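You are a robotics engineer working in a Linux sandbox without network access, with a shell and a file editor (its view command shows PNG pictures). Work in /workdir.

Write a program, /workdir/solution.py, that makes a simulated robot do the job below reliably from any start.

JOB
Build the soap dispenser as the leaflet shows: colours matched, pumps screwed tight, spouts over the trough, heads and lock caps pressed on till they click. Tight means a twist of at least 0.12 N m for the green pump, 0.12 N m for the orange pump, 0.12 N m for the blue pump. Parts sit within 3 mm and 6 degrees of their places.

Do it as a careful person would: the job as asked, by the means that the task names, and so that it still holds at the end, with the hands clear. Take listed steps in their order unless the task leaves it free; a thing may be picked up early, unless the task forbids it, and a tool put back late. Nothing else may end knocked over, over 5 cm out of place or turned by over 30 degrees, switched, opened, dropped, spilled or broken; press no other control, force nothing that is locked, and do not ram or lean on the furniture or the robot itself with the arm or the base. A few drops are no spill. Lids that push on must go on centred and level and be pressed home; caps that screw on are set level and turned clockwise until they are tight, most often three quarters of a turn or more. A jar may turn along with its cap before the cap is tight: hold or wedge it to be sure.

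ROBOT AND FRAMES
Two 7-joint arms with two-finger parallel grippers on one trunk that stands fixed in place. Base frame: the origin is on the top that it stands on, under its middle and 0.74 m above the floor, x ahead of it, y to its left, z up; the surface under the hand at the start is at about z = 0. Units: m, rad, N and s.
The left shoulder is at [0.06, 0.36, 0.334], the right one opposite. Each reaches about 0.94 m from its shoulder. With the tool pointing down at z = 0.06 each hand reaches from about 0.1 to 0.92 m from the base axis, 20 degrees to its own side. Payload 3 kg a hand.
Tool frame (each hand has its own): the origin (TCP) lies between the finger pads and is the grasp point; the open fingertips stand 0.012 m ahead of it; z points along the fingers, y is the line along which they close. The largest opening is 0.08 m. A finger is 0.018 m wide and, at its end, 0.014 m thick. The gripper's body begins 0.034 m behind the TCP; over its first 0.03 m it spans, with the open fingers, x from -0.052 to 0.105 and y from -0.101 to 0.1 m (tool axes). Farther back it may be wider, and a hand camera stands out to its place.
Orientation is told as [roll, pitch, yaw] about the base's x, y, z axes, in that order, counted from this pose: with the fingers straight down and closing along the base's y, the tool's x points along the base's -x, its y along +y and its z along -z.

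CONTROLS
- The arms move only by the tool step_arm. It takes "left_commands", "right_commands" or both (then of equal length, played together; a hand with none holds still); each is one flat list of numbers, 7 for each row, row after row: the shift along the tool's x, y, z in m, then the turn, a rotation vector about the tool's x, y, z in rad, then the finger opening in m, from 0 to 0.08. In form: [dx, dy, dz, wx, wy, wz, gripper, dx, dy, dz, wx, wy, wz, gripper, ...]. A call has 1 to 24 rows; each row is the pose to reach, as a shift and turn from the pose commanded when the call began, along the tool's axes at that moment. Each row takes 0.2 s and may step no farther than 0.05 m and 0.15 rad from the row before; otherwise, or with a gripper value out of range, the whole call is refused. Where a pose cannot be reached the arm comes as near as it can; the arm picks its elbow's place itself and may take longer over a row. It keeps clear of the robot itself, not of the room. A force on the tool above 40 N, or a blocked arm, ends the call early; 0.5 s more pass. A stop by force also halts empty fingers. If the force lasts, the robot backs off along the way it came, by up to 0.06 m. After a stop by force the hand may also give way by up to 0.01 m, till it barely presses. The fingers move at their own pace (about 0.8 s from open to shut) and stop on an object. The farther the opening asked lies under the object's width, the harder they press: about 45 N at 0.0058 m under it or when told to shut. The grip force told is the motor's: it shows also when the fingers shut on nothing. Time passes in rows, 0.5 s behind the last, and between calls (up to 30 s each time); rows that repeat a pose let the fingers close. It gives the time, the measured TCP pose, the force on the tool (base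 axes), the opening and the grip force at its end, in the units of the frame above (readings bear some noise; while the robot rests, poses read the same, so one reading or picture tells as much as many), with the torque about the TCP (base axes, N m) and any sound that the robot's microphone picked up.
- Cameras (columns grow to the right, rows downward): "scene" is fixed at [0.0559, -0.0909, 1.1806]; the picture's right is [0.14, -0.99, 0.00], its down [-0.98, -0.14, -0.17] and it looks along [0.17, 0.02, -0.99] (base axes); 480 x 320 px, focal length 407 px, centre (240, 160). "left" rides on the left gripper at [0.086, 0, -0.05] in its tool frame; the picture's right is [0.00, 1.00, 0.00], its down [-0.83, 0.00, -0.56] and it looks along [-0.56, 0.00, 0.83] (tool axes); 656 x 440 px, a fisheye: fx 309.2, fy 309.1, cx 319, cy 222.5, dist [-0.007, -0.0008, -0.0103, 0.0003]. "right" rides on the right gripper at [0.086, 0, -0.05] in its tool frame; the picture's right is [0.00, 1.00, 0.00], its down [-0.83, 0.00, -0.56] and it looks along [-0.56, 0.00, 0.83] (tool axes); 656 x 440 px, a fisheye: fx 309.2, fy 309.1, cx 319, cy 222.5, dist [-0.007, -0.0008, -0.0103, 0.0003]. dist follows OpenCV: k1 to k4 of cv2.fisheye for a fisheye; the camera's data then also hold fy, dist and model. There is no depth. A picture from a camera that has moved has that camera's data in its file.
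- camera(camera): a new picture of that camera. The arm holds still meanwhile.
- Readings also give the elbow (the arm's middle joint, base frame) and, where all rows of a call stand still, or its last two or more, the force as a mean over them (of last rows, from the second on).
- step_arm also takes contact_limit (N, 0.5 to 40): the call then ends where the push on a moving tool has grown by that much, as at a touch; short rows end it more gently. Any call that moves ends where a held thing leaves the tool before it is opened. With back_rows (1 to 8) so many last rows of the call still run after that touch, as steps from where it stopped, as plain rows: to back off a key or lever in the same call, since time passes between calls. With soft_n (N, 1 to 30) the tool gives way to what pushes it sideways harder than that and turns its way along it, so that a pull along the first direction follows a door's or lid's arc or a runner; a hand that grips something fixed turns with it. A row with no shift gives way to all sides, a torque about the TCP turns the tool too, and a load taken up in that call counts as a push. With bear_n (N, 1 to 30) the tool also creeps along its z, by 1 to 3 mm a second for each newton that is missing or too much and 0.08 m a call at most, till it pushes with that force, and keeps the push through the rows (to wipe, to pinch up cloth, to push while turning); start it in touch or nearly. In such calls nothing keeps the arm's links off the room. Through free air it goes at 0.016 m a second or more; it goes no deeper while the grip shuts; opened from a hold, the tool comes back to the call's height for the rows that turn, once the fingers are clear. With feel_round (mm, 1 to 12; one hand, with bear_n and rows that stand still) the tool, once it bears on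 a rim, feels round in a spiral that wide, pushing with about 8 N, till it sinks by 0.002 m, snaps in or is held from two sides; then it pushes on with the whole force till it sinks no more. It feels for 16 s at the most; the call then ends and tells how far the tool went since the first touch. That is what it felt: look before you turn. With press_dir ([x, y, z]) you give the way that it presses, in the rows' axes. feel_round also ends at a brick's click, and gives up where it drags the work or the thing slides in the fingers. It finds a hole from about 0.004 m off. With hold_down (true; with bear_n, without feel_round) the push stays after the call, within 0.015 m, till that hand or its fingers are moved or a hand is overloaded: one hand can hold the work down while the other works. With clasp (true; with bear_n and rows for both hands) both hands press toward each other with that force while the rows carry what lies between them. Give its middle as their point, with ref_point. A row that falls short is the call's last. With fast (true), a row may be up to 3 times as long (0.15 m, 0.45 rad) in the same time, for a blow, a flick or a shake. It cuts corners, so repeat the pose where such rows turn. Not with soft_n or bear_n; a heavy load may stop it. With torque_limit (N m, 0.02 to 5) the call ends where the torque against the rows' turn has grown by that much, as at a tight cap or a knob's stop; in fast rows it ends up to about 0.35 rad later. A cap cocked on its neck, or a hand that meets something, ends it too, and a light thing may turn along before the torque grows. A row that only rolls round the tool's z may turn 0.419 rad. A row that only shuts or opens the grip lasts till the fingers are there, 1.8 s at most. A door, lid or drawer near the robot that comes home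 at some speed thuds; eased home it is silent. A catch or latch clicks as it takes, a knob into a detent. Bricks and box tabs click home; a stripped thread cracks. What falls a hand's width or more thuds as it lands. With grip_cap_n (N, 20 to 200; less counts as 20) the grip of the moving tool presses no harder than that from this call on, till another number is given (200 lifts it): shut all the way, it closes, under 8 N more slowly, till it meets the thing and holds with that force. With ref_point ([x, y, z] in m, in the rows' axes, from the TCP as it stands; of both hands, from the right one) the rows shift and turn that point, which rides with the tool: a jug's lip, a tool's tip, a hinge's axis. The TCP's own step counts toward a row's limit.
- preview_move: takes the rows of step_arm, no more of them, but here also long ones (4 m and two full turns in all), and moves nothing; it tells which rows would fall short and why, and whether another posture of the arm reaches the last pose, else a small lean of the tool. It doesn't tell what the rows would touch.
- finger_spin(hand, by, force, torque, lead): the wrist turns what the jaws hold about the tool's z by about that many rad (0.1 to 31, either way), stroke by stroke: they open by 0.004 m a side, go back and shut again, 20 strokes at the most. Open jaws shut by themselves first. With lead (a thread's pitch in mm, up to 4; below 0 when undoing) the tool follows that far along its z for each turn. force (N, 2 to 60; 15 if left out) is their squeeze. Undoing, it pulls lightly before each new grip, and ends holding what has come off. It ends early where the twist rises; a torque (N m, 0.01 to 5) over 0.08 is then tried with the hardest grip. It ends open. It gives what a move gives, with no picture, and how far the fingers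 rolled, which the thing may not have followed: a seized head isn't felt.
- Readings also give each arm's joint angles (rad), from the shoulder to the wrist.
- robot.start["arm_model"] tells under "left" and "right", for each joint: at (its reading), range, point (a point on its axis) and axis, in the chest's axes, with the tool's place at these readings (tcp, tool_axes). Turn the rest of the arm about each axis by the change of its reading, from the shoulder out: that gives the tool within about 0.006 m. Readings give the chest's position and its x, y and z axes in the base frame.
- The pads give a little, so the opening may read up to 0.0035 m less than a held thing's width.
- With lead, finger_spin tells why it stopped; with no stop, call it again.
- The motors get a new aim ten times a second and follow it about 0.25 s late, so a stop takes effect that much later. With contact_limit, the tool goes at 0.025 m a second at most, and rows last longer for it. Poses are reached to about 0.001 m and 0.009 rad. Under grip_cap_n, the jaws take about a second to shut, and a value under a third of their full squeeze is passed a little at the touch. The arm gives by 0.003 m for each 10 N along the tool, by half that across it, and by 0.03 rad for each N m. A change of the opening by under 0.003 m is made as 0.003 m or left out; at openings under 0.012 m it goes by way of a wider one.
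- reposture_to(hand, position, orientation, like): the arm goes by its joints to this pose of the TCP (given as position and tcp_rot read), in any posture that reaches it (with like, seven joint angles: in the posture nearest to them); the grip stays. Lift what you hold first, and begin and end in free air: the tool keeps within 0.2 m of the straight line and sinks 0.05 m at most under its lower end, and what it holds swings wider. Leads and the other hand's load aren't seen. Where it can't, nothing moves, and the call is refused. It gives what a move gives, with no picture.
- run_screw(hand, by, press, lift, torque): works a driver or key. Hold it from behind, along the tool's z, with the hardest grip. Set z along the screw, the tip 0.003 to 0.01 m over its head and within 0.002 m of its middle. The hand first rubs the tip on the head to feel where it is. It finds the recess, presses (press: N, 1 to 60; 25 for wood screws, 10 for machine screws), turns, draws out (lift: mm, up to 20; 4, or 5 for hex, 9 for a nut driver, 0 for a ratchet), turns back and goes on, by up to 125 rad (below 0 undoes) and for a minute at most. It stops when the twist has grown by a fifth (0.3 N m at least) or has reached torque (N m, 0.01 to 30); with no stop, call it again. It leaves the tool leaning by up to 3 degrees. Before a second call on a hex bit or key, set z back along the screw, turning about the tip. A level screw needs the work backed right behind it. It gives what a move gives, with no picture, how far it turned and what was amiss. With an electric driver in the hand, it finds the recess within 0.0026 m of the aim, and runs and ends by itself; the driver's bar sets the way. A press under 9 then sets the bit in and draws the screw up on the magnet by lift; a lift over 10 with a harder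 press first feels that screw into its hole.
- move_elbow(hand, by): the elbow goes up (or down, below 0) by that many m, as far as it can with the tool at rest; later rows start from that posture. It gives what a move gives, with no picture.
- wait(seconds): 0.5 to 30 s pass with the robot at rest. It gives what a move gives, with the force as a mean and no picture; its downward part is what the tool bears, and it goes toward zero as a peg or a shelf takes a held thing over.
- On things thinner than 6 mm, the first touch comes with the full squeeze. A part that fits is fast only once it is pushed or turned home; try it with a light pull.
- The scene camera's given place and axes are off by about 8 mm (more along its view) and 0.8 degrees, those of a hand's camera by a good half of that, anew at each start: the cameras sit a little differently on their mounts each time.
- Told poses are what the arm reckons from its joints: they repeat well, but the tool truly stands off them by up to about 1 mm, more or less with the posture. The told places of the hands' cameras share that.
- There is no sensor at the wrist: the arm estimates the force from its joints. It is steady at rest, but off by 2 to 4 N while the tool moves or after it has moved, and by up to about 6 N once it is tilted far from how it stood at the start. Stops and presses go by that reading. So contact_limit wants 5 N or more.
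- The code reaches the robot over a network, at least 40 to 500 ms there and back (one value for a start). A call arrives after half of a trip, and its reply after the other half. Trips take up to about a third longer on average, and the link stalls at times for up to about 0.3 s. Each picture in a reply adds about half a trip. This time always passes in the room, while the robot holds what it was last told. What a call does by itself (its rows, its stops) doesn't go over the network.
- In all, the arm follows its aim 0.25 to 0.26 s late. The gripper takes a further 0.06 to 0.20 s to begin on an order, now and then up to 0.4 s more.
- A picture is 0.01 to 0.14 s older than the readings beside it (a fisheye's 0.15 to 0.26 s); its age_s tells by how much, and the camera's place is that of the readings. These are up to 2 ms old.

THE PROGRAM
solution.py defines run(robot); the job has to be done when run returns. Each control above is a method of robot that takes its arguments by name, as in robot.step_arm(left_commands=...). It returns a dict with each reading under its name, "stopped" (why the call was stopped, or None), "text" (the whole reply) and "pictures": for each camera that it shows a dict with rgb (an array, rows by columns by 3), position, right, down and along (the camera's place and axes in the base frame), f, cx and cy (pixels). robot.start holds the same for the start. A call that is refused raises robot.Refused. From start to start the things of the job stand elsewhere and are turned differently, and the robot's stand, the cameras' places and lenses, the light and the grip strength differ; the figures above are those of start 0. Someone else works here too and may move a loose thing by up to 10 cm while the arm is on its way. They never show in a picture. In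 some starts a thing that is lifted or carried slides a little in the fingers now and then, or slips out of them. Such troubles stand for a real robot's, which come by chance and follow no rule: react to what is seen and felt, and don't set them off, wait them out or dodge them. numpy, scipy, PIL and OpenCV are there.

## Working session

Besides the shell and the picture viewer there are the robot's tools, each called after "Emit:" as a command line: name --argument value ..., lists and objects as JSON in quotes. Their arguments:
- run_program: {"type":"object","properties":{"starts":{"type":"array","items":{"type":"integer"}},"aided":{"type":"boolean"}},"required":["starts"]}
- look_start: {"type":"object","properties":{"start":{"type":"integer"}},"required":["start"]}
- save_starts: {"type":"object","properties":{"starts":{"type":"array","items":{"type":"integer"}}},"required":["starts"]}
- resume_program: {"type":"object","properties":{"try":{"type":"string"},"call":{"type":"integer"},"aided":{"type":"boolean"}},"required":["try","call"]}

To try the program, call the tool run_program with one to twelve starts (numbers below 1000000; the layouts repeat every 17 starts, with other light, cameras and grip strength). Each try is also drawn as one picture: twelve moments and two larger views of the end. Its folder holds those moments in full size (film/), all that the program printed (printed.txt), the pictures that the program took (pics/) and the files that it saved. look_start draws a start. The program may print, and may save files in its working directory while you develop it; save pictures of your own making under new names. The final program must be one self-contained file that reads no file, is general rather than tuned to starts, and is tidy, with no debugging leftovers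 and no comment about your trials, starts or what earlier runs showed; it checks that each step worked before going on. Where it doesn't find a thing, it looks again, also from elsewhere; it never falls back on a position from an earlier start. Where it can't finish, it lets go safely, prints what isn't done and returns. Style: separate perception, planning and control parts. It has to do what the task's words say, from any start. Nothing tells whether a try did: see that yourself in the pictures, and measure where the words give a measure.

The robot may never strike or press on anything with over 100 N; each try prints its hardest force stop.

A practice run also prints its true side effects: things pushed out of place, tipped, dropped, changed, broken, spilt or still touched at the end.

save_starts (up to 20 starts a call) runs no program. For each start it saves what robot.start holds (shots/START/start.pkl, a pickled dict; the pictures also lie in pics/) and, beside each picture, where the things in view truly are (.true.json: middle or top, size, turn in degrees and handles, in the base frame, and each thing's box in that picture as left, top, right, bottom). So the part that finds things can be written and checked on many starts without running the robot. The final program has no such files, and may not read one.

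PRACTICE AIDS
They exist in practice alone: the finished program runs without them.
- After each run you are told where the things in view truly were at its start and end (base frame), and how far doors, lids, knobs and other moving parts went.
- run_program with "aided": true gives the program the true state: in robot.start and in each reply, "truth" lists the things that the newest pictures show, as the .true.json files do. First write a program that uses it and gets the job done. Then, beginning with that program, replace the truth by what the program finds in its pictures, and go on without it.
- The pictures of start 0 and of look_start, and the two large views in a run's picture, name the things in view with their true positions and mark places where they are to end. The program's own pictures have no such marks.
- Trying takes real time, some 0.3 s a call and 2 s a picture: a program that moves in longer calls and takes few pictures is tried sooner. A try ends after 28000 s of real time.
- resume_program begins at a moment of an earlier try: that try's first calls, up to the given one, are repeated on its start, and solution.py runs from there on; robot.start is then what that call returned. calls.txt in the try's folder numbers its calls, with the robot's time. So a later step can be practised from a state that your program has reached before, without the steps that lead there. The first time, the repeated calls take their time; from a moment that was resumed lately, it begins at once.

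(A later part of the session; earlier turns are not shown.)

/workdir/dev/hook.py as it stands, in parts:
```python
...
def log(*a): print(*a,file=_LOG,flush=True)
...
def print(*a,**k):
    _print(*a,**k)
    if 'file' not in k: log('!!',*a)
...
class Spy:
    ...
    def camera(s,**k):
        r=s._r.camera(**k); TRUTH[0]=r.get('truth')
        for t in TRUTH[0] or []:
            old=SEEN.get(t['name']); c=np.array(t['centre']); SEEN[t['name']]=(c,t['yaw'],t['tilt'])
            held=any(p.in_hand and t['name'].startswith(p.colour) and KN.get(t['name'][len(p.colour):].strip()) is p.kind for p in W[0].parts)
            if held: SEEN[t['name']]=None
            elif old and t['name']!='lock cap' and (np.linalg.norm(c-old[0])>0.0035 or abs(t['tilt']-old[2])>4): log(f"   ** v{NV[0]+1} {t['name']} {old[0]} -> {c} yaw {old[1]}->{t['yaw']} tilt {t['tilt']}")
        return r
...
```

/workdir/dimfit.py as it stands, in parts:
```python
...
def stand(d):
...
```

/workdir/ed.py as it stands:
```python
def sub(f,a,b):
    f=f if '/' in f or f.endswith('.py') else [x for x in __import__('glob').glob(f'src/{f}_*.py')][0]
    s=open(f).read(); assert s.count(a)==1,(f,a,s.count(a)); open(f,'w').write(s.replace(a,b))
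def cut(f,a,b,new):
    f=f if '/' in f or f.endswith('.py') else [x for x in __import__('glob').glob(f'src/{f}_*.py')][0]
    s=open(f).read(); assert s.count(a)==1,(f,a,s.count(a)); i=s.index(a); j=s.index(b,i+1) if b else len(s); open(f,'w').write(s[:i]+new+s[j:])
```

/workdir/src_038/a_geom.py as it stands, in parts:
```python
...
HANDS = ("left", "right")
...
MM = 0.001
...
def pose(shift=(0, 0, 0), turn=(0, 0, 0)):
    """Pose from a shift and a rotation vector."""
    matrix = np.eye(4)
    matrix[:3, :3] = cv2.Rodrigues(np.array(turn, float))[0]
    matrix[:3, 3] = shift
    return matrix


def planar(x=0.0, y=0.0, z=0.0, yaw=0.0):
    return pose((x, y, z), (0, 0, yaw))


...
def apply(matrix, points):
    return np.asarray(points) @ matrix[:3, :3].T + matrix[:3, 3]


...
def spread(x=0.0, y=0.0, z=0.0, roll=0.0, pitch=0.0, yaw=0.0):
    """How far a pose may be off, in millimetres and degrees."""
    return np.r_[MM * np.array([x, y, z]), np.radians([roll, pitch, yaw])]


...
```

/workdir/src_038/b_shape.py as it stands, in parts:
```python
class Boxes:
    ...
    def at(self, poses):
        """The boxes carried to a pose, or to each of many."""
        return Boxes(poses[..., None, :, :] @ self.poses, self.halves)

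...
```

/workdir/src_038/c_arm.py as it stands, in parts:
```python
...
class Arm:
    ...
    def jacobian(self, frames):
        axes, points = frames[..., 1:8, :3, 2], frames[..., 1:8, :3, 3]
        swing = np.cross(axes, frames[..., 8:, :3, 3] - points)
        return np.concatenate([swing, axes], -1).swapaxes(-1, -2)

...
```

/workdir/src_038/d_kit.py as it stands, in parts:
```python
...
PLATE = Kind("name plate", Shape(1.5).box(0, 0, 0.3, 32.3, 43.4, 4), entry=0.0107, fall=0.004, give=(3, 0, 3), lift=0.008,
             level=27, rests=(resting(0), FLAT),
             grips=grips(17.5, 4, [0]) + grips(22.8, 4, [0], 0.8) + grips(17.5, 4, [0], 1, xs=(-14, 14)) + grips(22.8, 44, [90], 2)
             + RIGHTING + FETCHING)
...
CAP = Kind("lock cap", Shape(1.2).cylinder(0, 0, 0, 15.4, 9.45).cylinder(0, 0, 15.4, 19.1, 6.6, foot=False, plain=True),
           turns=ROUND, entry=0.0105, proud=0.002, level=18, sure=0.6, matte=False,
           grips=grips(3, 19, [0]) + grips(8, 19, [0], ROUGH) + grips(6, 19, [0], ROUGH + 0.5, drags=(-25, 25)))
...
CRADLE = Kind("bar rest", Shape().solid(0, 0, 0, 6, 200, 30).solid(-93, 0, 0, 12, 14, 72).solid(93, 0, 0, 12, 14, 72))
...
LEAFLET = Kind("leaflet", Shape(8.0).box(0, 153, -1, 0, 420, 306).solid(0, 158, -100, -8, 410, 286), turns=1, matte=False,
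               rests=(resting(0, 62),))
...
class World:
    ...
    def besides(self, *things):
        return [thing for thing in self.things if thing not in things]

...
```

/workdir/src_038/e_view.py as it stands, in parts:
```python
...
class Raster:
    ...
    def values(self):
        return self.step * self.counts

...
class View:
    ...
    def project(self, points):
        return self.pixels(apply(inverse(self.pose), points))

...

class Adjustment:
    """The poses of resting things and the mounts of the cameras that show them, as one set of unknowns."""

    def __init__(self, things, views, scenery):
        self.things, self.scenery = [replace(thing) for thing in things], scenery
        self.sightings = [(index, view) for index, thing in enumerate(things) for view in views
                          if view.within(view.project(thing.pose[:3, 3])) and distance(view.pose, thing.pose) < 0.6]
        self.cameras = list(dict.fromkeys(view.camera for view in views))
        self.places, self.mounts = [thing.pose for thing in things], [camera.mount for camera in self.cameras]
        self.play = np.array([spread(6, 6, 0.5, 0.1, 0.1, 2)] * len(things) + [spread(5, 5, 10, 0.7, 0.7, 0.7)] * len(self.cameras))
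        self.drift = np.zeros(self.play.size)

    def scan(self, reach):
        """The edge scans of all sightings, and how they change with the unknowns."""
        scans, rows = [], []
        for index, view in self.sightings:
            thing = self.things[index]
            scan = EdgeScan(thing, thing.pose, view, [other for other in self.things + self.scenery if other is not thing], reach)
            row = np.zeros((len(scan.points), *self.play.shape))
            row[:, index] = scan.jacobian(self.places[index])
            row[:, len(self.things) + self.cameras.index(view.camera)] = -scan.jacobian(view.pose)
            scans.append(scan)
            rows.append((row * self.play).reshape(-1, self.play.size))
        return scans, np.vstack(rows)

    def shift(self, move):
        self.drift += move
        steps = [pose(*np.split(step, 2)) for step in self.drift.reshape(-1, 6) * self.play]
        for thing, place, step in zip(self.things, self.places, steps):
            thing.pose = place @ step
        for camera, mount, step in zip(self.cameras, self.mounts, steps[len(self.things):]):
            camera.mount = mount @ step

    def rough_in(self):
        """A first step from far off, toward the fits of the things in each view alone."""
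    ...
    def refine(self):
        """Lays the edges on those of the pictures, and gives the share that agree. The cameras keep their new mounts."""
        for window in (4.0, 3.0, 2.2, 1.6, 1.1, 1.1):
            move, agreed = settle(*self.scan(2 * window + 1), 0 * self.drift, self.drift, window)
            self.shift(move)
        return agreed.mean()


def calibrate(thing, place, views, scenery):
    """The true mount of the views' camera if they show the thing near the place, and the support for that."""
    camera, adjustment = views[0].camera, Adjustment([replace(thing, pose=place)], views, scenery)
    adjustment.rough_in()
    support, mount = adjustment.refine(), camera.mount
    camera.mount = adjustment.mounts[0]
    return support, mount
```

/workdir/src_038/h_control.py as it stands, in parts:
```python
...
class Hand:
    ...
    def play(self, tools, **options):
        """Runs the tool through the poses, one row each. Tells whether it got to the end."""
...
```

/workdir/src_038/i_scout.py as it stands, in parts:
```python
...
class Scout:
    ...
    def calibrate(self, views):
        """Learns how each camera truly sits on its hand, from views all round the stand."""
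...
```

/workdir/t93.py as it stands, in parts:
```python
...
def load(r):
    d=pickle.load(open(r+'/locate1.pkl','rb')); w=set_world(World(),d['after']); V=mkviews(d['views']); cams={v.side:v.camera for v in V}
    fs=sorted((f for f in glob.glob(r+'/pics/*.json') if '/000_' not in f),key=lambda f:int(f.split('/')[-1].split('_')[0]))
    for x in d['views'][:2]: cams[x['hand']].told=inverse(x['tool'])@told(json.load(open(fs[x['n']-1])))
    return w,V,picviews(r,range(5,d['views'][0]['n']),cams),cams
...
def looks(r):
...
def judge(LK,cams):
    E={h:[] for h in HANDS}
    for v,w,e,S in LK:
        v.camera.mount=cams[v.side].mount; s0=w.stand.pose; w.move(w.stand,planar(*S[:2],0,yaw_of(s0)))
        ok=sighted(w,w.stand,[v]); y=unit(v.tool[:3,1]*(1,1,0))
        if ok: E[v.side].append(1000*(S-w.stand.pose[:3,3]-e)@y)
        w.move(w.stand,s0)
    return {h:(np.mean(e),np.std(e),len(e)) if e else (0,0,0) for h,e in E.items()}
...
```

View /workdir/pics/a.png

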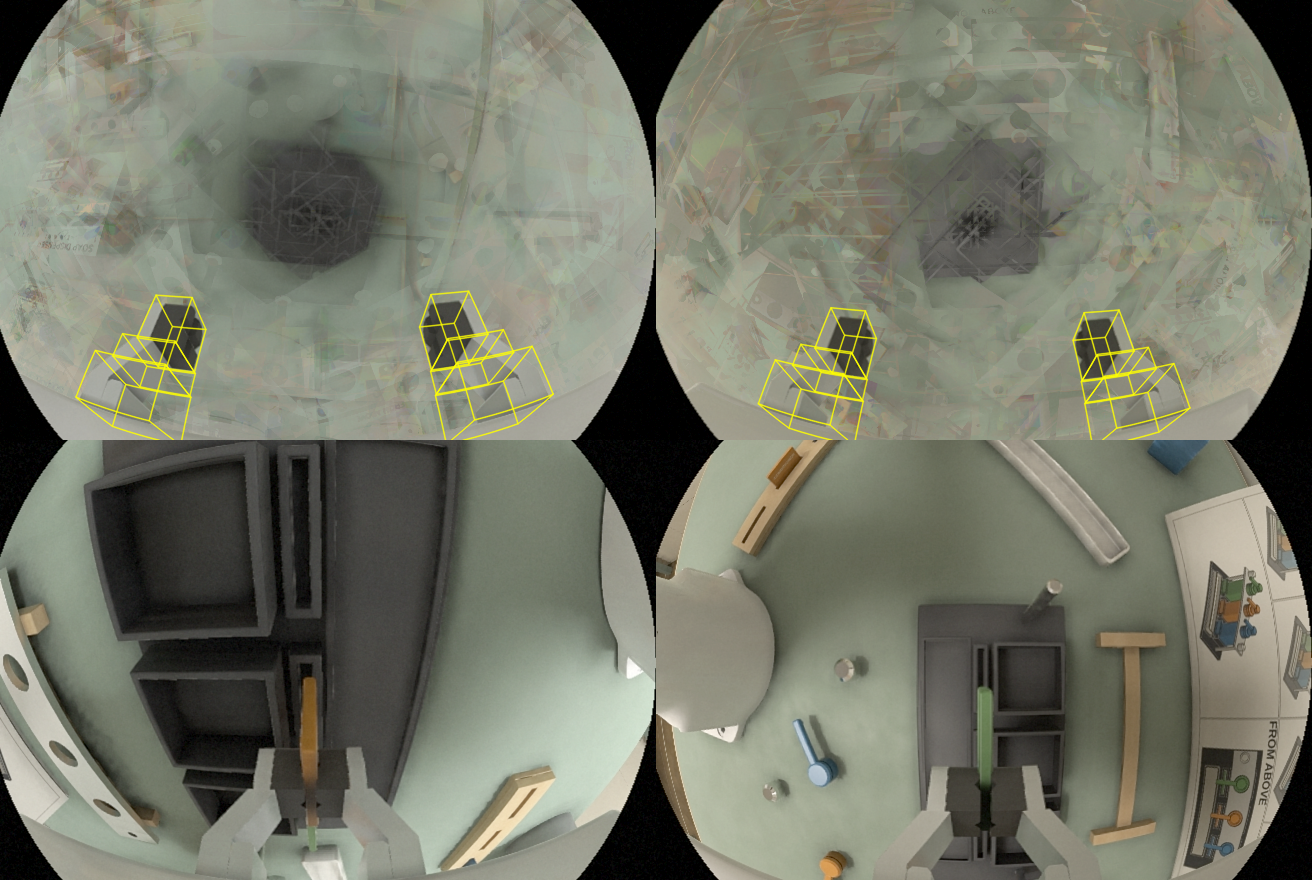

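```bash
cd /workdir && cat > e1.py <<'EOF'
from ed import *
sub('e','''class Adjustment:
    """The poses of resting things and the mounts of the cameras that show them, as one set of unknowns."""
''','''def centred(camera, views):
    """The camera's mount, moved sideways so that its views show the two open fingers as each other's mirror image."""
    ys = MM * np.linspace(-65, 65, 1301)
    points = np.stack(np.meshgrid(4 * MM, ys, MM * np.arange(-5, 8)), -1)[:, 0]
    shades = np.median([view.image.at(view.project(apply(view.tool, points))) for view in views if view.camera is camera], 0)
    slopes = ndimage.gaussian_filter1d(np.log(shades.sum(2)), 4, axis=0, order=1) * (np.abs(ys) > 22 * MM)[:, None]
    mismatch = sum(np.convolve(row, row, "same") for row in slopes.T)
    return planar(y=-ys[np.argmin(mismatch + 9 * (np.abs(ys) > 26 * MM))] / 2) @ camera.mount


class Adjustment:
    """The poses of resting things and the mounts of the cameras that show them, as one set of unknowns.

    The mounts move in the tool's frame, where the fingers settle their sideways place.
    """
''')
sub('e','''[camera.mount for camera in self.cameras]
        self.play = np.array([spread(6, 6, 0.5, 0.1, 0.1, 2)] * len(things) + [spread(5, 5, 10, 0.7, 0.7, 0.7)] * len(self.cameras))
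        self.drift = np.zeros(self.play.size)
''','''[centred(camera, views) for camera in self.cameras]
        self.play = np.array([spread(6, 6, 0.5, 0.1, 0.1, 2)] * len(things) + [spread(8, 0.003, 8, 0.7, 0.7, 0.7)] * len(self.cameras))
        self.drift = np.zeros(self.play.size)
        self.shift(self.drift)
''')
sub('e','''-scan.jacobian(view.pose)''','''-scan.jacobian(view.tool)''')
sub('e','''            camera.mount = mount @ step
''','''            camera.mount = step @ mount
''')
sub('e','''    camera, adjustment = views[0].camera, Adjustment([replace(thing, pose=place)], views, scenery)
    adjustment.rough_in()
    support, mount = adjustment.refine(), camera.mount
    camera.mount = adjustment.mounts[0]
''','''    camera, told = views[0].camera, views[0].camera.mount
    adjustment = Adjustment([replace(thing, pose=place)], views, scenery)
    adjustment.rough_in()
    support, mount = adjustment.refine(), camera.mount
    camera.mount = told
''')
EOF
python e1.py; cat > t95.py <<'EOF'
from t93 import *
for r in sys.argv[1:]:
    r='runs/'+r; w,V,C,cams=load(r); LK=looks(r); M0={h:c.mount for h,c in cams.items()}; out=r[-2:]
    marks=[t for t in w.things if t.kind not in (LEAFLET,CRADLE,PLATE,CAP)]
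    out+=' off '+' '.join(f'{(centred(c,V)-c.mount)[1,3]*1000:+.2f}/{(centred(c,C)-c.mount)[1,3]*1000:+.2f}' for c in (cams[h] for h in HANDS))
    for h in HANDS:
        cams[h].mount=cams[h].told; s,cams[h].mount=calibrate(w.stand,w.stand.pose@planar(0.003,0.003,0,0.02),[v for v in C if v.side==h],[w.leaflet]); out+=f' {s:.2f}'
    M0={h:c.mount for h,c in cams.items()}
    for name,views,things in (('cal',None,None),('survey',V,marks),('joint',V+C,marks)):
        for h in cams: cams[h].mount=M0[h]
        if views: Adjustment(things,views,w.besides(*things)).refine()
        J=judge(LK,cams); out+=f' | {name} '+' '.join(f'{m:+.1f}({s:.1f})' for m,s,n in J.values())
    print(out,flush=True)
EOF
(timeout 570 python t95.py 038_start71 038_start67 038_start68 038_start66 038_start63 > /tmp/a.txt 2>&1 & timeout 570 python t95.py 038_start73 038_start72 038_start64 038_start74 038_start70 > /tmp/b.txt 2>&1; wait); cat /tmp/a.txt /tmp/b.txt
```

```text
71 off +0.10/-0.10 -0.25/-0.25 0.82 0.80 | cal +0.3(0.4) -0.5(0.6) | survey +0.2(0.5) -0.6(0.5) | joint +0.5(0.5) -0.5(0.5)
67 off -0.10/-0.20 +0.10/+0.10 0.85 0.78 | cal +0.1(0.3) -0.5(0.8) | survey +0.1(0.3) -0.7(0.6) | joint +0.1(0.4) -0.7(0.6)
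68 off -0.80/-0.85 -0.25/-0.20 0.74 0.85 | cal +0.2(0.6) -0.2(0.4) | survey +0.6(0.6) -0.3(0.3) | joint +0.9(1.6) -0.3(0.3)
66 off -0.10/-0.05 -0.55/-0.45 0.85 0.87 | cal -0.1(0.5) -0.4(0.4) | survey +0.4(0.6) -0.2(0.4) | joint -0.1(0.9) -0.3(0.4)
63 off -0.10/-0.15 -0.75/-0.75 0.78 0.78 | cal +0.2(0.6) +0.0(0.6) | survey -0.0(0.5) +0.4(0.4) | joint +0.1(0.5) +0.3(0.4)
73 off -0.20/-0.25 -0.25/-0.25 0.73 0.85 | cal +0.2(0.4) -0.2(0.3) | survey +0.2(0.4) -0.0(0.3) | joint +0.2(0.4) -0.1(0.3)
72 off +0.05/+0.05 -0.40/-0.35 0.76 0.80 | cal -0.3(0.5) +0.1(0.4) | survey -0.2(0.4) +0.4(0.3) | joint -0.2(0.5) +0.3(0.4)
64 off -0.05/-0.10 -0.30/-0.35 0.87 0.86 | cal +0.1(0.3) -0.1(0.3) | survey +0.2(0.3) +0.0(0.4) | joint +0.3(0.3) +0.0(0.4)
74 off -0.05/-0.10 -0.35/-0.15 0.84 0.83 | cal +0.1(0.6) -0.7(0.3) | survey +0.0(0.6) -0.4(0.4) | joint +0.0(0.7) -0.7(0.5)
70 off -0.40/-0.40 -0.15/-0.10 0.88 0.82 | cal -0.5(0.5) -0.0(0.4) | survey -0.1(0.6) +0.3(0.4) | joint -0.2(0.5) +0.2(0.4)
```

```bash
cd /workdir && grep -n -A22 "take blue bottle" runs/038_start65/log.txt | cut -c1-170 | head -40; cat t75.py; echo; sed -n '/take green name plate/,$p' runs/038_start69/log.txt | grep -v "^     fit" | cut -c1-175 | head -90
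```

```text
186:== t=824.9 cpu=184 take blue bottle left grip#0 0.0+0.1+0.2 
187-     fit v96 blue bottle 3.0 [0.2 -0.6 -0.0|0.0 0.0 -1.7] 0.71/259
188-     fit v96 blue bottle 1.0 [-0.0 0.0 -0.0|0.0 0.0 -0.0] 0.70/259
189-       blue bottle True T[-0.1, -0.2, 0.0] yaw-0.2 tilt0/0
190-     fit v97 blue bottle 1.0 [0.4 -0.6 0.1|0.0 0.0 0.2] 0.66/277
191-     fit v97 blue bottle 1.0 [0.1 -0.2 0.4|0.0 0.0 -0.1] 0.64/536
192-       blue bottle True T[-0.3, -0.1, 0.0] yaw-0.1 tilt0/0
193-     t=854.5 z=217.0 F=[-0.3  0.2 -1.3] Tz=0.07 w=0.013 thud stopped in row 7 (left hand): the held thing left the tool; the commanded pose is now the measured one
194-!! blue bottle: the blue bottle has slipped out of the fingers
195-== t=854.5 recover False
196-   ** v98 blue square bottle [0.514 0.568 0.051] -> [0.592 0.546 0.023] yaw -119.0->-98.0 tilt 90
197-   fallen blue bottle [542.1 553.4 22.7|72.5 64.1 62.2] 0.56/843 askew=True T[-0.2, 0.6, -0.5] yaw0.2 tilt90/90
198-locate 4 18 doubt [] moved ['blue bottle[542.1 553.4 22.7|72.5 64.1 62.2]']
199-   recovered t=944.9 cpu=205
200-!! blue bottle: no hand can get at it
201-== t=944.9 recover True
202-   fallen blue bottle [542.6 554.0 22.7|73.1 63.0 63.0] 0.65/829 askew=False T[-0.7, 0.3, -1.0] yaw0.5 tilt90/90
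203-locate 5 18 doubt [] moved []
204-   recovered t=1062.8 cpu=229
205-!! blue bottle: no hand can get at it
206-== t=1062.8 recover False
207-locate 6 14 doubt [] moved []
208-   recovered t=1149.5 cpu=242
# t75.py run:locateN ... top maps of the worlds after a locate
from lib import *
ims=[]
for a in sys.argv[1:]:
    run,n=a.split(':')[:2]
    w=set_world(World(),pickle.load(open(f'runs/{run}/locate{n}.pkl','rb'))['after']); ims.append(topmap(w,a,sc=520,x=(-0.1,0.7),y=(-0.65,0.65)))
sheet(ims,2)

== t=267.3 cpu=153 take green name plate left grip#1 0.3+2.1+0.1 RELAY [420.0 700.0 0.0|0.0 0.0 -45.0]
       green name plate True T[-0.4, -0.7, 0.0] yaw0.4 tilt0/0
       green name plate True T[-0.2, -0.8, 0.0] yaw0.3 tilt0/0
   took True w=0.0032
   ** v41 orange name plate [0.158 0.571 0.022] -> [0.153 0.571 0.022] yaw -88.0->-89.0 tilt 17
   hand v41 before T[-0.9, 0.5, 0.9] yaw0.3 tilt0/0 after T[-0.9, 0.5, 1.0] yaw0.3 tilt0/0 d=[0.0 0.0 -0.1|-0.0 -0.0 -0.0]
   hand v42 before T[-0.2, 0.3, -0.0] yaw0.3 tilt0/0 after T[-0.0, 0.3, 0.1] yaw0.3 tilt0/0 d=[-0.2 0.0 -0.1|0.0 -0.0 0.0]
   miss [[-0.0, -0.2], [0.1, -0.1]]
     t=351.6 z=30.8 F=[1.1 0.2 1.8] Tz=0.14 w=0.0032  stopped in row 6 (left hand): the force on the tool changed by as much as was asked; the commanded pose now lies on the r
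       green name plate True T[-0.4, -0.9, 0.0] yaw0.9 tilt0/0
== t=358.8 cpu=339 take green name plate left grip#-1 2.3+0.1+2.5 
       green name plate True T[1.6, 0.4, 0.0] yaw0.6 tilt0/0
       green name plate True T[1.7, 0.2, 0.0] yaw0.0 tilt0/0
   took True w=0.0427
!! green name plate: the left arm finds no free path
== t=421.8 recover False
   seek True [260.7 298.5 0.0|0.0 0.0 -89.9] T[-1.5, 1.3, 0.5] yaw-0.1 tilt0/0
   recovered t=453.3 cpu=364
   REFUSED left from [-0.559, -0.571, 0.899, -2.759, 1.979, 2.898, 2.26] to [-0.506, -0.135, 0.79, -2.748, 2.466, 3.587, 1.58] other [0.01, -0.55, -0.0, -1.75, -0.0, 1.2, 0.78
   hand v49 before T[0.2, -0.0, -0.8] yaw0.1 tilt0/0 after T[0.2, 0.1, -0.7] yaw0.1 tilt0/0 d=[-0.0 -0.1 -0.1|0.0 0.0 0.0]
       stand True T[-2.0, 0.7, 0.5] yaw-0.2 tilt0/0
   hand v50 before T[-0.5, 0.6, 0.1] yaw0.6 tilt0/0 after T[-0.5, 0.6, 0.1] yaw0.6 tilt0/0 d=[-0.0 -0.0 0.0|-0.0 -0.0 0.0]
       stand True T[-2.0, 1.1, 0.5] yaw-0.2 tilt0/0
   miss [[-0.1, 0.0], [0.0, 0.0]]
     t=500.1 z=59.4 F=[1.1 1.1 0.8] Tz=0.27 w=0.0427  stopped in row 4 (left hand): the force on the tool changed by as much as was asked; the commanded pose now lies on the r
   touch [-0.1 -0.1 10.1|-0.0 0.0 -0.4] short=0
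     t=504.1 z=49.5 F=[2.  2.8 2. ] Tz=0.26 w=0.0427  stopped in row 5 (left hand): it sank and bears again, or is held from two sides; the commanded pose is now the measured 
   seated [-1.9 -0.7 0.3|0.4 0.3 -0.3] fast=False
     t=516.3 z=140.6 F=[ 0.9  1.8 -1.1] Tz=0.00 w=0.0797  out of reach
!! a view is left out: the left arm finds no free path
   inseat v52 green name plate True [0.1 -0.1 -0.3|2.5 -0.3 0.0] 0.78/160 T[-2.0, -0.2, -0.2] yaw-0.2 tilt4/0
== t=531.6 cpu=403 take orange name plate left grip#43 3.2+0.7+0.4 
       orange name plate True T[-0.2, 4.3, 0.0] yaw-0.3 tilt17/0
       orange name plate True T[-0.3, 4.2, 0.0] yaw0.2 tilt17/0
   took True w=0.0427
   hand v55 before T[-0.7, -4.2, -0.5] yaw0.7 tilt16/0 after T[-0.7, -0.7, 0.3] yaw0.7 tilt16/0 d=[-0.0 -3.6 -0.8|0.0 0.0 0.0]
       stand True T[0.7, 0.4, 0.5] yaw-0.0 tilt0/0
   hand v56 before T[-0.9, -1.1, -0.0] yaw0.2 tilt16/0 after T[-0.9, -0.3, 0.1] yaw0.2 tilt16/0 d=[0.0 -0.8 -0.1|-0.0 -0.0 -0.0]
       stand True T[1.2, 0.3, 0.5] yaw0.1 tilt0/0
   miss [[-0.1, -0.3], [-0.2, -0.3]]
     t=576.4 z=57.6 F=[0.  4.2 2.5] Tz=0.67 w=0.0427  stopped in row 4 (left hand): the force on the tool changed by as much as was asked; the commanded pose now lies on the r
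   touch [0.4 -0.4 8.9|-0.1 0.1 -0.1] short=0
     t=600.2 z=49.3 F=[-1.2  4.8  2.9] Tz=0.55 w=0.0427  stopped in row 5 (left hand): it sank and bears again, or is held from two sides; the commanded pose is now the measur
   seated [-2.5 -7.7 0.7|-1.0 0.3 -0.4] fast=False
   inseat v59 orange name plate False [-0.3 -0.0 -7.8|-1.4 2.0 0.1] 0.44/232 T[-0.8, -15.2, -8.2] yaw3.1 tilt112/0
!! orange name plate: the orange name plate did not stay as it was put
== t=618.4 recover False
   fallen orange name plate [257.8 303.0 -5.1|4.2 -6.2 -86.8] 0.51/324 askew=True T[0.5, -18.0, 9.4] yaw0.0 tilt112/7
locate 3 18 doubt [] moved ['orange name plate[257.8 303.0 -5.1|4.2 -6.2 -86.8]']
   recovered t=705.3 cpu=426
!! orange name plate: no hand can get at it
== t=705.3 recover True
   fallen orange name plate [254.4 302.9 17.1|-73.0 -70.6 75.6] 0.66/462 askew=True T[0.2, -1.4, 1.4] yaw-0.8 tilt112/92
locate 4 18 doubt [] moved ['orange name plate[254.4 302.9 17.1|-73.0 -70.6 75.6]']
   recovered t=819.3 cpu=460
== t=819.3 cpu=472 take orange name plate right grip#64 4.5+0.7+2.2 RELAY [340.0 -340.0 2.0|-84.9 35.2 -35.2]
       orange name plate True T[0.2, 2.3, 4.1] yaw-0.4 tilt112/114
   took False w=0.0796
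== t=857.1 cpu=487 take orange name plate right grip#52 4.5+1.0+2.1 RELAY [300.0 -260.0 2.0|-69.3 69.3 -69.3]
       orange name plate True T[0.0, 1.6, 3.0] yaw-0.1 tilt112/114
       orange name plate True T[0.2, 1.8, 2.9] yaw-0.2 tilt112/114
   took True w=0.0427
   hand v99 before T[0.5, 2.0, 2.1] yaw0.8 tilt88/90 after T[0.5, 0.5, -0.1] yaw0.8 tilt88/90 d=[0.0 1.5 2.2|0.0 0.0 -0.0]
   hand v100 before T[-0.8, -0.0, -0.3] yaw0.8 tilt88/90 after T[-0.8, -0.1, -0.2] yaw0.8 tilt88/90 d=[0.0 0.0 -0.0|-0.0 0.0 0.0]
   miss [[0.2, 0.2], [0.3, 0.2]]
     t=904.1 z=17.0 F=[ 1.5 -0.4  1.5] Tz=-0.18 w=0.0427  stopped in row 6 (right hand): the force on the tool changed by as much as was asked; the commanded pose now lies on 
       orange name plate True T[0.2, 0.0, 0.2] yaw-0.4 tilt90/90
== t=909.4 cpu=504 take orange name plate right grip#46 2.2+0.8+0.5 RELAY [300.0 -260.0 0.0|0.0 0.0 90.0]
       orange name plate True T[-0.2, 0.0, 0.8] yaw-0.6 tilt90/90
       orange name plate True T[0.1, 0.0, 0.8] yaw-0.6 tilt90/90
     t=949.0 z=14.7 F=[-0.7  1.5  0.9] Tz=-0.05 w=0.0536  stopped in row 7 (right hand): the force on the tool changed by as much as was asked; the commanded pose now lies on 
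   took True w=0.0427
   hand v104 before T[0.2, 0.0, 0.2] yaw0.1 tilt0/0 after T[0.2, -0.0, -0.4] yaw0.1 tilt0/0 d=[-0.0 0.1 0.5|0.0 0.0 -0.0]
   hand v105 before T[-0.0, -0.4, -0.2] yaw0.1 tilt0/0 after T[-0.0, -0.5, -0.3] yaw0.1 tilt0/0 d=[-0.0 0.0 0.2|0.0 0.0 -0.0]
   miss [[-0.4, -0.4], [-0.7, -0.4]]
     t=974.9 z=28.1 F=[ 0.1  2.8 -0.1] Tz=0.10 w=0.0427  stopped in row 6 (right hand): the force on the tool changed by as much as was asked; the commanded pose now lies on t
!! orange name plate: the orange name plate did not stay as it was put
== t=981.5 recover False
   fallen orange name plate [267.6 -258.2 1.6|68.8 69.7 69.5] 0.54/667 askew=True T[-2.0, 0.4, 0.4] yaw-0.5 tilt90/90
locate 5 18 doubt [] moved []
   recovered t=1065.0 cpu=529
== t=1065.0 cpu=544 take orange name plate left grip#-1 4.5+0.1+0.2 RELAY [500.0 660.0 2.0|0.0 127.3 127.3]
       orange name plate True T[2.4, 0.3, -2.8] yaw-0.1 tilt90/90
       orange name plate True T[1.4, 0.2, -2.5] yaw-0.3 tilt90/89
!! orange name plate: the fingers missed it
== t=1112.1 recover True
   ** v127 orange name plate [ 0.284 -0.26   0.002] -> [ 0.289 -0.259  0.002] yaw -90.0->-89.0 tilt 90
   fallen orange name plate [302.3 -257.5 2.0|69.7 -68.6 -68.6] 0.57/644 askew=False T[1.3, -0.0, -2.6] yaw0.1 tilt90/90
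locate 6 18 doubt ['green pump'] moved []
locate 7 20 doubt [] moved ['orange name plate[157.2 501.4 6.0|0.0 0.0 90.9]']
```

```bash
cd /workdir && for d in runs/03[1-8]_start*/; do grep -v "^     fit" $d/log.txt | awk -v d=$d '/^==/{if(on&&n)print d,hd,"|",st,"|",res; on=0} /take .*plate.*RELAY.*\|0.0 0.0|take .*plate.*RELAY.*\|-0.0 -0.0|take .*plate.*RELAY.*\|-0.0 0.0|take .*plate.*RELAY.*\|0.0 -0.0/{on=1;n=0;hd=$5" "$8" "$9;res=""} on&&/miss /{n=1} on&&n&&/ t=/{st=$2" "$3" "$4" "$5} on&&n&&/plate (True|False)|^!!/{res=$0}' ; done | cut -c6-190; grep -v "^     fit" runs/038_start71/log.txt | grep -A14 "t=527.0 cpu"| cut -c1-150
```

```text
031_start38/ green right grip#-1 | z=23.9 F=[ 0.2 -0.7 |        green name plate True T[0.2, 0.9, 0.1] yaw-0.1 tilt0/0
031_start39/ green right grip#-1 | z=23.0 F=[2.4 0.4 1. |        green name plate True T[1.4, -0.7, -0.0] yaw1.4 tilt0/0
033_start47/ green left grip#42 | z=38.5 F=[-1.9 -1.9 -0.2] | !! green name plate: the green name plate did not stay as it was put
033_start47/ green left grip#46 | z=30.8 F=[-0.7 2.4 3.7] |        green name plate True T[-0.1, 2.0, 0.0] yaw5.0 tilt180/0
037_start60/ green left grip#45 | z=24.7 F=[ 0. 0.6 |        green name plate True T[0.1, 0.6, 0.0] yaw-0.2 tilt0/0
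037_start60/ blue right grip#46 | z=28.9 F=[ 1.6 -1.7 | !! blue name plate: the blue name plate did not stay as it was put
037_start60/ blue right grip#46 | z=28.4 F=[ 1.6 -1.7 | !! blue name plate: the blue name plate did not stay as it was put
037_start60/ blue right grip#46 | z=28.7 F=[ 2.8 -0.1 | !! blue name plate: the blue name plate did not stay as it was put
037_start60/ blue right grip#46 | z=29.1 F=[ 1.3 -1.9 |        blue name plate True T[0.5, -0.3, 0.0] yaw0.0 tilt1/0
038_start64/ green left grip#46 | z=30.4 F=[0.5 1. 0. |        green name plate True T[1.1, -0.9, 0.0] yaw-0.7 tilt0/0
038_start69/ green left grip#1 | z=30.8 F=[1.1 0.2 1.8] |        green name plate True T[-0.4, -0.9, 0.0] yaw0.9 tilt0/0
038_start69/ orange right grip#46 | z=28.1 F=[ 0.1 2.8 | !! orange name plate: the orange name plate did not stay as it was put
038_start71/ blue right grip#45 | z=27.3 F=[ 1.3 -1.6 | !! blue name plate: the blue name plate did not stay as it was put
   recovered t=527.0 cpu=168
== t=527.0 cpu=199 take blue name plate right grip#45 2.2+0.5+0.8 RELAY [180.0 170.0 0.0|-0.0 -0.0 -135.0]
       blue name plate True T[-0.5, -0.7, 0.0] yaw-0.9 tilt12/0
       blue name plate True T[-0.7, -0.7, 0.0] yaw-1.1 tilt12/0
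   took True w=0.0428
   hand v80 before T[0.6, -0.1, -2.9] yaw-0.1 tilt9/0 after T[0.6, 1.4, 0.1] yaw-0.1 tilt9/0 d=[-0.0 -1.4 -3.0|0.0 0.0 0.0]
   hand v81 before T[0.3, 1.5, 0.6] yaw-0.2 tilt9/0 after T[0.3, 1.4, 0.7] yaw-0.2 tilt9/0 d=[-0.0 0.1 -0.1|-0.0 0.0 -0.0]
   miss [[0.1, 0.3], [0.2, 0.2]]
     t=598.3 z=27.3 F=[ 1.3 -1.6 -2.7] Tz=-0.04 w=0.0428  stopped in row 6 (right hand): the force on the tool changed by as much as was asked; the co
!! blue name plate: the blue name plate did not stay as it was put
== t=604.4 recover False
   fallen blue name plate [160.8 189.6 3.2|-43.4 104.9 -97.0] 0.92/770 askew=True T[0.4, 0.0, 0.2] yaw-0.3 tilt90/94
locate 4 18 doubt [] moved []
   recovered t=676.9 cpu=216
== t=676.9 cpu=247 take blue name plate right grip#63 4.5+0.3+0.9 RELAY [540.0 -710.0 2.0|84.9 35.2 35.2]
       blue name plate True T[-0.4, 3.5, -0.4] yaw0.0 tilt90/83grep: runs/034_start47//log.txt: No such file or directory
grep: runs/035_start47//log.txt: No such file or directory
grep: runs/036_start47//log.txt: No such file or directory
```

```bash
cd /workdir && sed -n '/take blue pump head/,$p' runs/038_start73/log.txt | grep -v "^     fit\|miss \[" | cut -c1-165 | head -84
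```

```text
== t=2074.1 cpu=281 take blue pump head right grip#5 0.9+0.4+0.4 
       blue pump head True T[-0.5, 0.0, 0.0] yaw0.5 tilt0/0
       blue pump head True T[-0.1, 0.0, 0.0] yaw0.7 tilt0/0
     t=2095.7 z=140.2 F=[-0.2  1.  -0.7] Tz=-0.09 w=0.0  stopped in row 7 (right hand): the held thing left the tool; the commanded pose is now the measured one
!! blue pump head: the blue pump head has slipped out of the fingers
== t=2095.7 recover False
   ** v220 blue pump head [ 0.487 -0.315  0.01 ] -> [ 0.609 -0.472  0.01 ] yaw -133.0->-122.0 tilt 180
   fallen blue pump head [592.0 -462.0 0.0|0.0 0.0 54.1] 0.62/655 askew=False T[1.9, 0.9, 0.0] yaw-176.1 tilt180/0
locate 8 18 doubt [] moved ['blue pump head[592.0 -462.0 0.0|0.0 0.0 54.1]']
   recovered t=2194.4 cpu=313
== t=2194.4 cpu=313 take blue pump head right grip#11 0.3+0.1+0.8 
       blue pump head True T[0.3, 0.5, 0.0] yaw179.0 tilt180/0
       blue pump head True T[0.3, 0.3, 0.0] yaw179.6 tilt180/0
   took True w=0.0222
   hand v240 before T[-0.2, 0.7, 0.0] yaw-179.8 tilt180/0 after T[-0.2, 0.7, 0.0] yaw-179.8 tilt180/0 d=[0.0 -0.0 0.0|-0.0 0.0 0.0]
       stand True T[-0.9, 0.1, 0.5] yaw0.6 tilt0/0
   hand v241 before T[0.2, 0.3, 0.1] yaw179.7 tilt180/0 after T[0.2, 0.3, 0.1] yaw179.7 tilt180/0 d=[0.0 -0.0 0.0|-0.0 0.0 0.0]
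       stand True T[-0.8, 0.0, 0.5] yaw0.5 tilt0/0
       blue pump True T[0.6, -0.3, 0.3] yaw0.0 tilt0/0
     t=2259.7 z=153.2 F=[ 0.8 -1.2  1.5] Tz=-0.05 w=0.0222  stopped in row 4 (right hand): the force on the tool changed by as much as was asked; the commanded pose 
   touch [-0.7 -0.2 9.5|0.1 0.1 -0.2] short=0
!! blue pump head: it does not go into its seat
== t=2283.9 recover True
   seek True [203.2 -85.9 0.0|0.0 0.0 -60.4] T[-0.9, 0.3, 0.5] yaw0.4 tilt0/0
   hand v245 before T[-0.1, 0.5, 0.9] yaw179.9 tilt179/0 after T[-0.1, 0.5, 0.9] yaw179.9 tilt179/0 d=[0.0 0.0 -0.0|0.0 -0.0 0.0]
   hand v246 before T[0.6, 0.9, 0.4] yaw179.9 tilt179/0 after T[0.6, 0.9, 0.4] yaw179.9 tilt179/0 d=[-0.0 0.0 -0.0|0.0 0.0 -0.0]
     t=2322.2 z=16.2 F=[-0.5 -0.8  1.4] Tz=0.13 w=0.0222  stopped in row 6 (right hand): the force on the tool changed by as much as was asked; the commanded pose no
       blue pump head True T[-0.2, 1.5, 0.0] yaw-179.3 tilt180/0
locate 9 14 doubt [] moved []
   recovered t=2389.4 cpu=325
== t=2389.4 cpu=326 take blue pump head right grip#1 0.3+0.1+0.7 
       blue pump head True T[-0.5, 0.8, 0.0] yaw-179.0 tilt180/0
       blue pump head True T[-0.7, 0.6, 0.0] yaw-179.9 tilt180/0
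   took True w=0.0222
   hand v264 before T[-0.6, -0.0, 0.6] yaw179.2 tilt180/0 after T[-0.6, -0.0, 0.6] yaw179.3 tilt180/0 d=[-0.0 -0.0 0.0|-0.0 -0.0 -0.1]
       stand True T[-1.6, 0.2, 0.5] yaw0.1 tilt0/0
   hand v265 before T[0.2, -0.2, -0.2] yaw179.3 tilt180/0 after T[0.3, -0.2, -0.2] yaw179.4 tilt180/0 d=[-0.0 -0.0 0.0|-0.0 -0.0 -0.1]
       stand True T[-1.5, 0.0, 0.5] yaw0.2 tilt0/0
       blue pump True T[-0.5, 0.0, 0.3] yaw0.0 tilt0/0
     t=2434.5 z=153.2 F=[-0.5 -0.8  0.6] Tz=-0.01 w=0.0222  stopped in row 6 (right hand): the force on the tool changed by as much as was asked; the commanded pose 
   touch [-0.7 -0.7 9.7|0.1 0.0 0.3] short=0
!! blue pump head: it does not go into its seat
== t=2458.6 recover False
!! a view is left out: the right arm finds no free path
   seek True [202.6 -85.2 0.0|0.0 0.0 -60.5] T[0.0, 0.4, 0.5] yaw0.5 tilt0/0
   recovered t=2485.4 cpu=352
   hand v268 before T[0.2, -0.3, 0.8] yaw179.5 tilt180/0 after T[0.2, -0.3, 0.8] yaw179.5 tilt180/0 d=[-0.0 0.0 -0.0|0.0 0.0 -0.0]
       stand True T[-0.9, 0.0, 0.5] yaw0.3 tilt0/0
   hand v269 before T[0.1, 0.1, 0.4] yaw179.4 tilt180/0 after T[0.1, 0.1, 0.4] yaw179.4 tilt180/0 d=[0.0 -0.0 0.0|-0.0 -0.0 0.0]
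       stand True T[-1.0, 0.4, 0.5] yaw0.2 tilt0/0
       blue pump True T[-0.4, 0.6, 0.3] yaw0.0 tilt0/0
     t=2512.0 z=153.1 F=[ 1.1 -1.5  0.8] Tz=0.10 w=0.0222  stopped in row 5 (right hand): the force on the tool changed by as much as was asked; the commanded pose n
   touch [-1.0 -0.6 9.6|-0.1 -0.0 -0.2] short=0
   seated [-1.1 0.8 8.1|0.1 0.1 -0.2] fast=False
     t=2538.1 z=151.8 F=[ 0.1 -0.1 -1.2] Tz=0.01 w=0.0333 thud 
   inseat v270 blue pump head False [-0.7 0.1 2.8|0.3 -24.4 -0.0] 0.20/175 T[-2.9, -65.5, -116.0] yaw146.2 tilt24/0
!! blue pump head: the blue pump head did not stay as it was put
== t=2543.7 recover True
   fallen blue pump head [169.4 -166.6 4.5|-12.1 -25.2 82.1] 0.77/752 askew=True T[0.4, 2.0, 0.1] yaw0.4 tilt24/26
locate 10 18 doubt [] moved ['blue pump head[169.4 -166.6 4.5|-12.1 -25.2 82.1]']
   fallen blue pump head [169.4 -166.2 4.6|-11.8 -26.2 82.2] 0.69/752 askew=True T[0.0, 1.9, -0.1] yaw-0.0 tilt24/26
locate 11 22 doubt [] moved []
   recovered t=2693.8 cpu=432
== t=2693.8 cpu=436 take blue pump head left grip#57 1.8+0.6+0.2 
       blue pump head True T[0.2, 3.3, 2.0] yaw-0.4 tilt24/28
       blue pump head False T[-0.8, 6.1, 3.0] yaw0.3 tilt24/0
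!! blue pump head: the blue pump head is not where it was
== t=2744.2 recover False
locate 12 14 doubt ['blue pump head'] moved []
locate 13 16 doubt ['stand', 'blue pump head'] moved []
   fallen blue pump head [170.3 -166.7 6.6|-12.9 -27.6 82.4] 0.60/762 askew=True T[0.0, 3.4, -2.0] yaw-0.6 tilt24/28
locate 14 22 doubt ['stand'] moved ['blue pump head[170.3 -166.7 6.6|-12.9 -27.6 82.4]']
   recovered t=2929.1 cpu=553
== t=2929.1 cpu=557 take blue pump head left grip#57 1.8+0.7+0.2 
!! blue pump head: the blue pump head is not where it was
== t=2971.0 recover True
   fallen blue pump head [169.8 -166.5 5.5|-13.1 -25.3 82.5] 0.61/770 askew=True T[-0.3, 2.7, -0.9] yaw0.0 tilt24/26
locate 15 18 doubt [] moved []
   recovered t=3067.4 cpu=591
== t=3067.4 cpu=594 take blue pump head left grip#57 1.8+0.6+0.2 
       blue pump head True T[-1.2, 3.8, -0.3] yaw-1.0 tilt24/23
       blue pump head False T[-2.2, 4.1, 11.0] yaw-0.4 tilt24/0
!! blue pump head: the blue pump head is not where it was
== t=3118.9 recover False
```

```bash
cd /workdir; wc -l src/*; cat mk.sh; cat ed.py
```

```text
   103 src/a_geom.py
   195 src/b_shape.py
   105 src/c_arm.py
   266 src/d_kit.py
   342 src/e_view.py
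   412 src/f_find.py
   551 src/g_plan.py
   198 src/h_control.py
    98 src/i_scout.py
   320 src/j_job.py
  2590 total
#!/bin/sh
# usage: mk.sh [dev files...]
cd /workdir; { for f in src/*.py; do cat $f; printf '\n\n'; done; for f in "$@"; do cat $f; done; } > solution.py
def sub(f,a,b):
    f=f if '/' in f or f.endswith('.py') else [x for x in __import__('glob').glob(f'src/{f}_*.py')][0]
    s=open(f).read(); assert s.count(a)==1,(f,a,s.count(a)); open(f,'w').write(s.replace(a,b))
def cut(f,a,b,new):
    f=f if '/' in f or f.endswith('.py') else [x for x in __import__('glob').glob(f'src/{f}_*.py')][0]
    s=open(f).read(); assert s.count(a)==1,(f,a,s.count(a)); i=s.index(a); j=s.index(b,i+1) if b else len(s); open(f,'w').write(s[:i]+new+s[j:])
```

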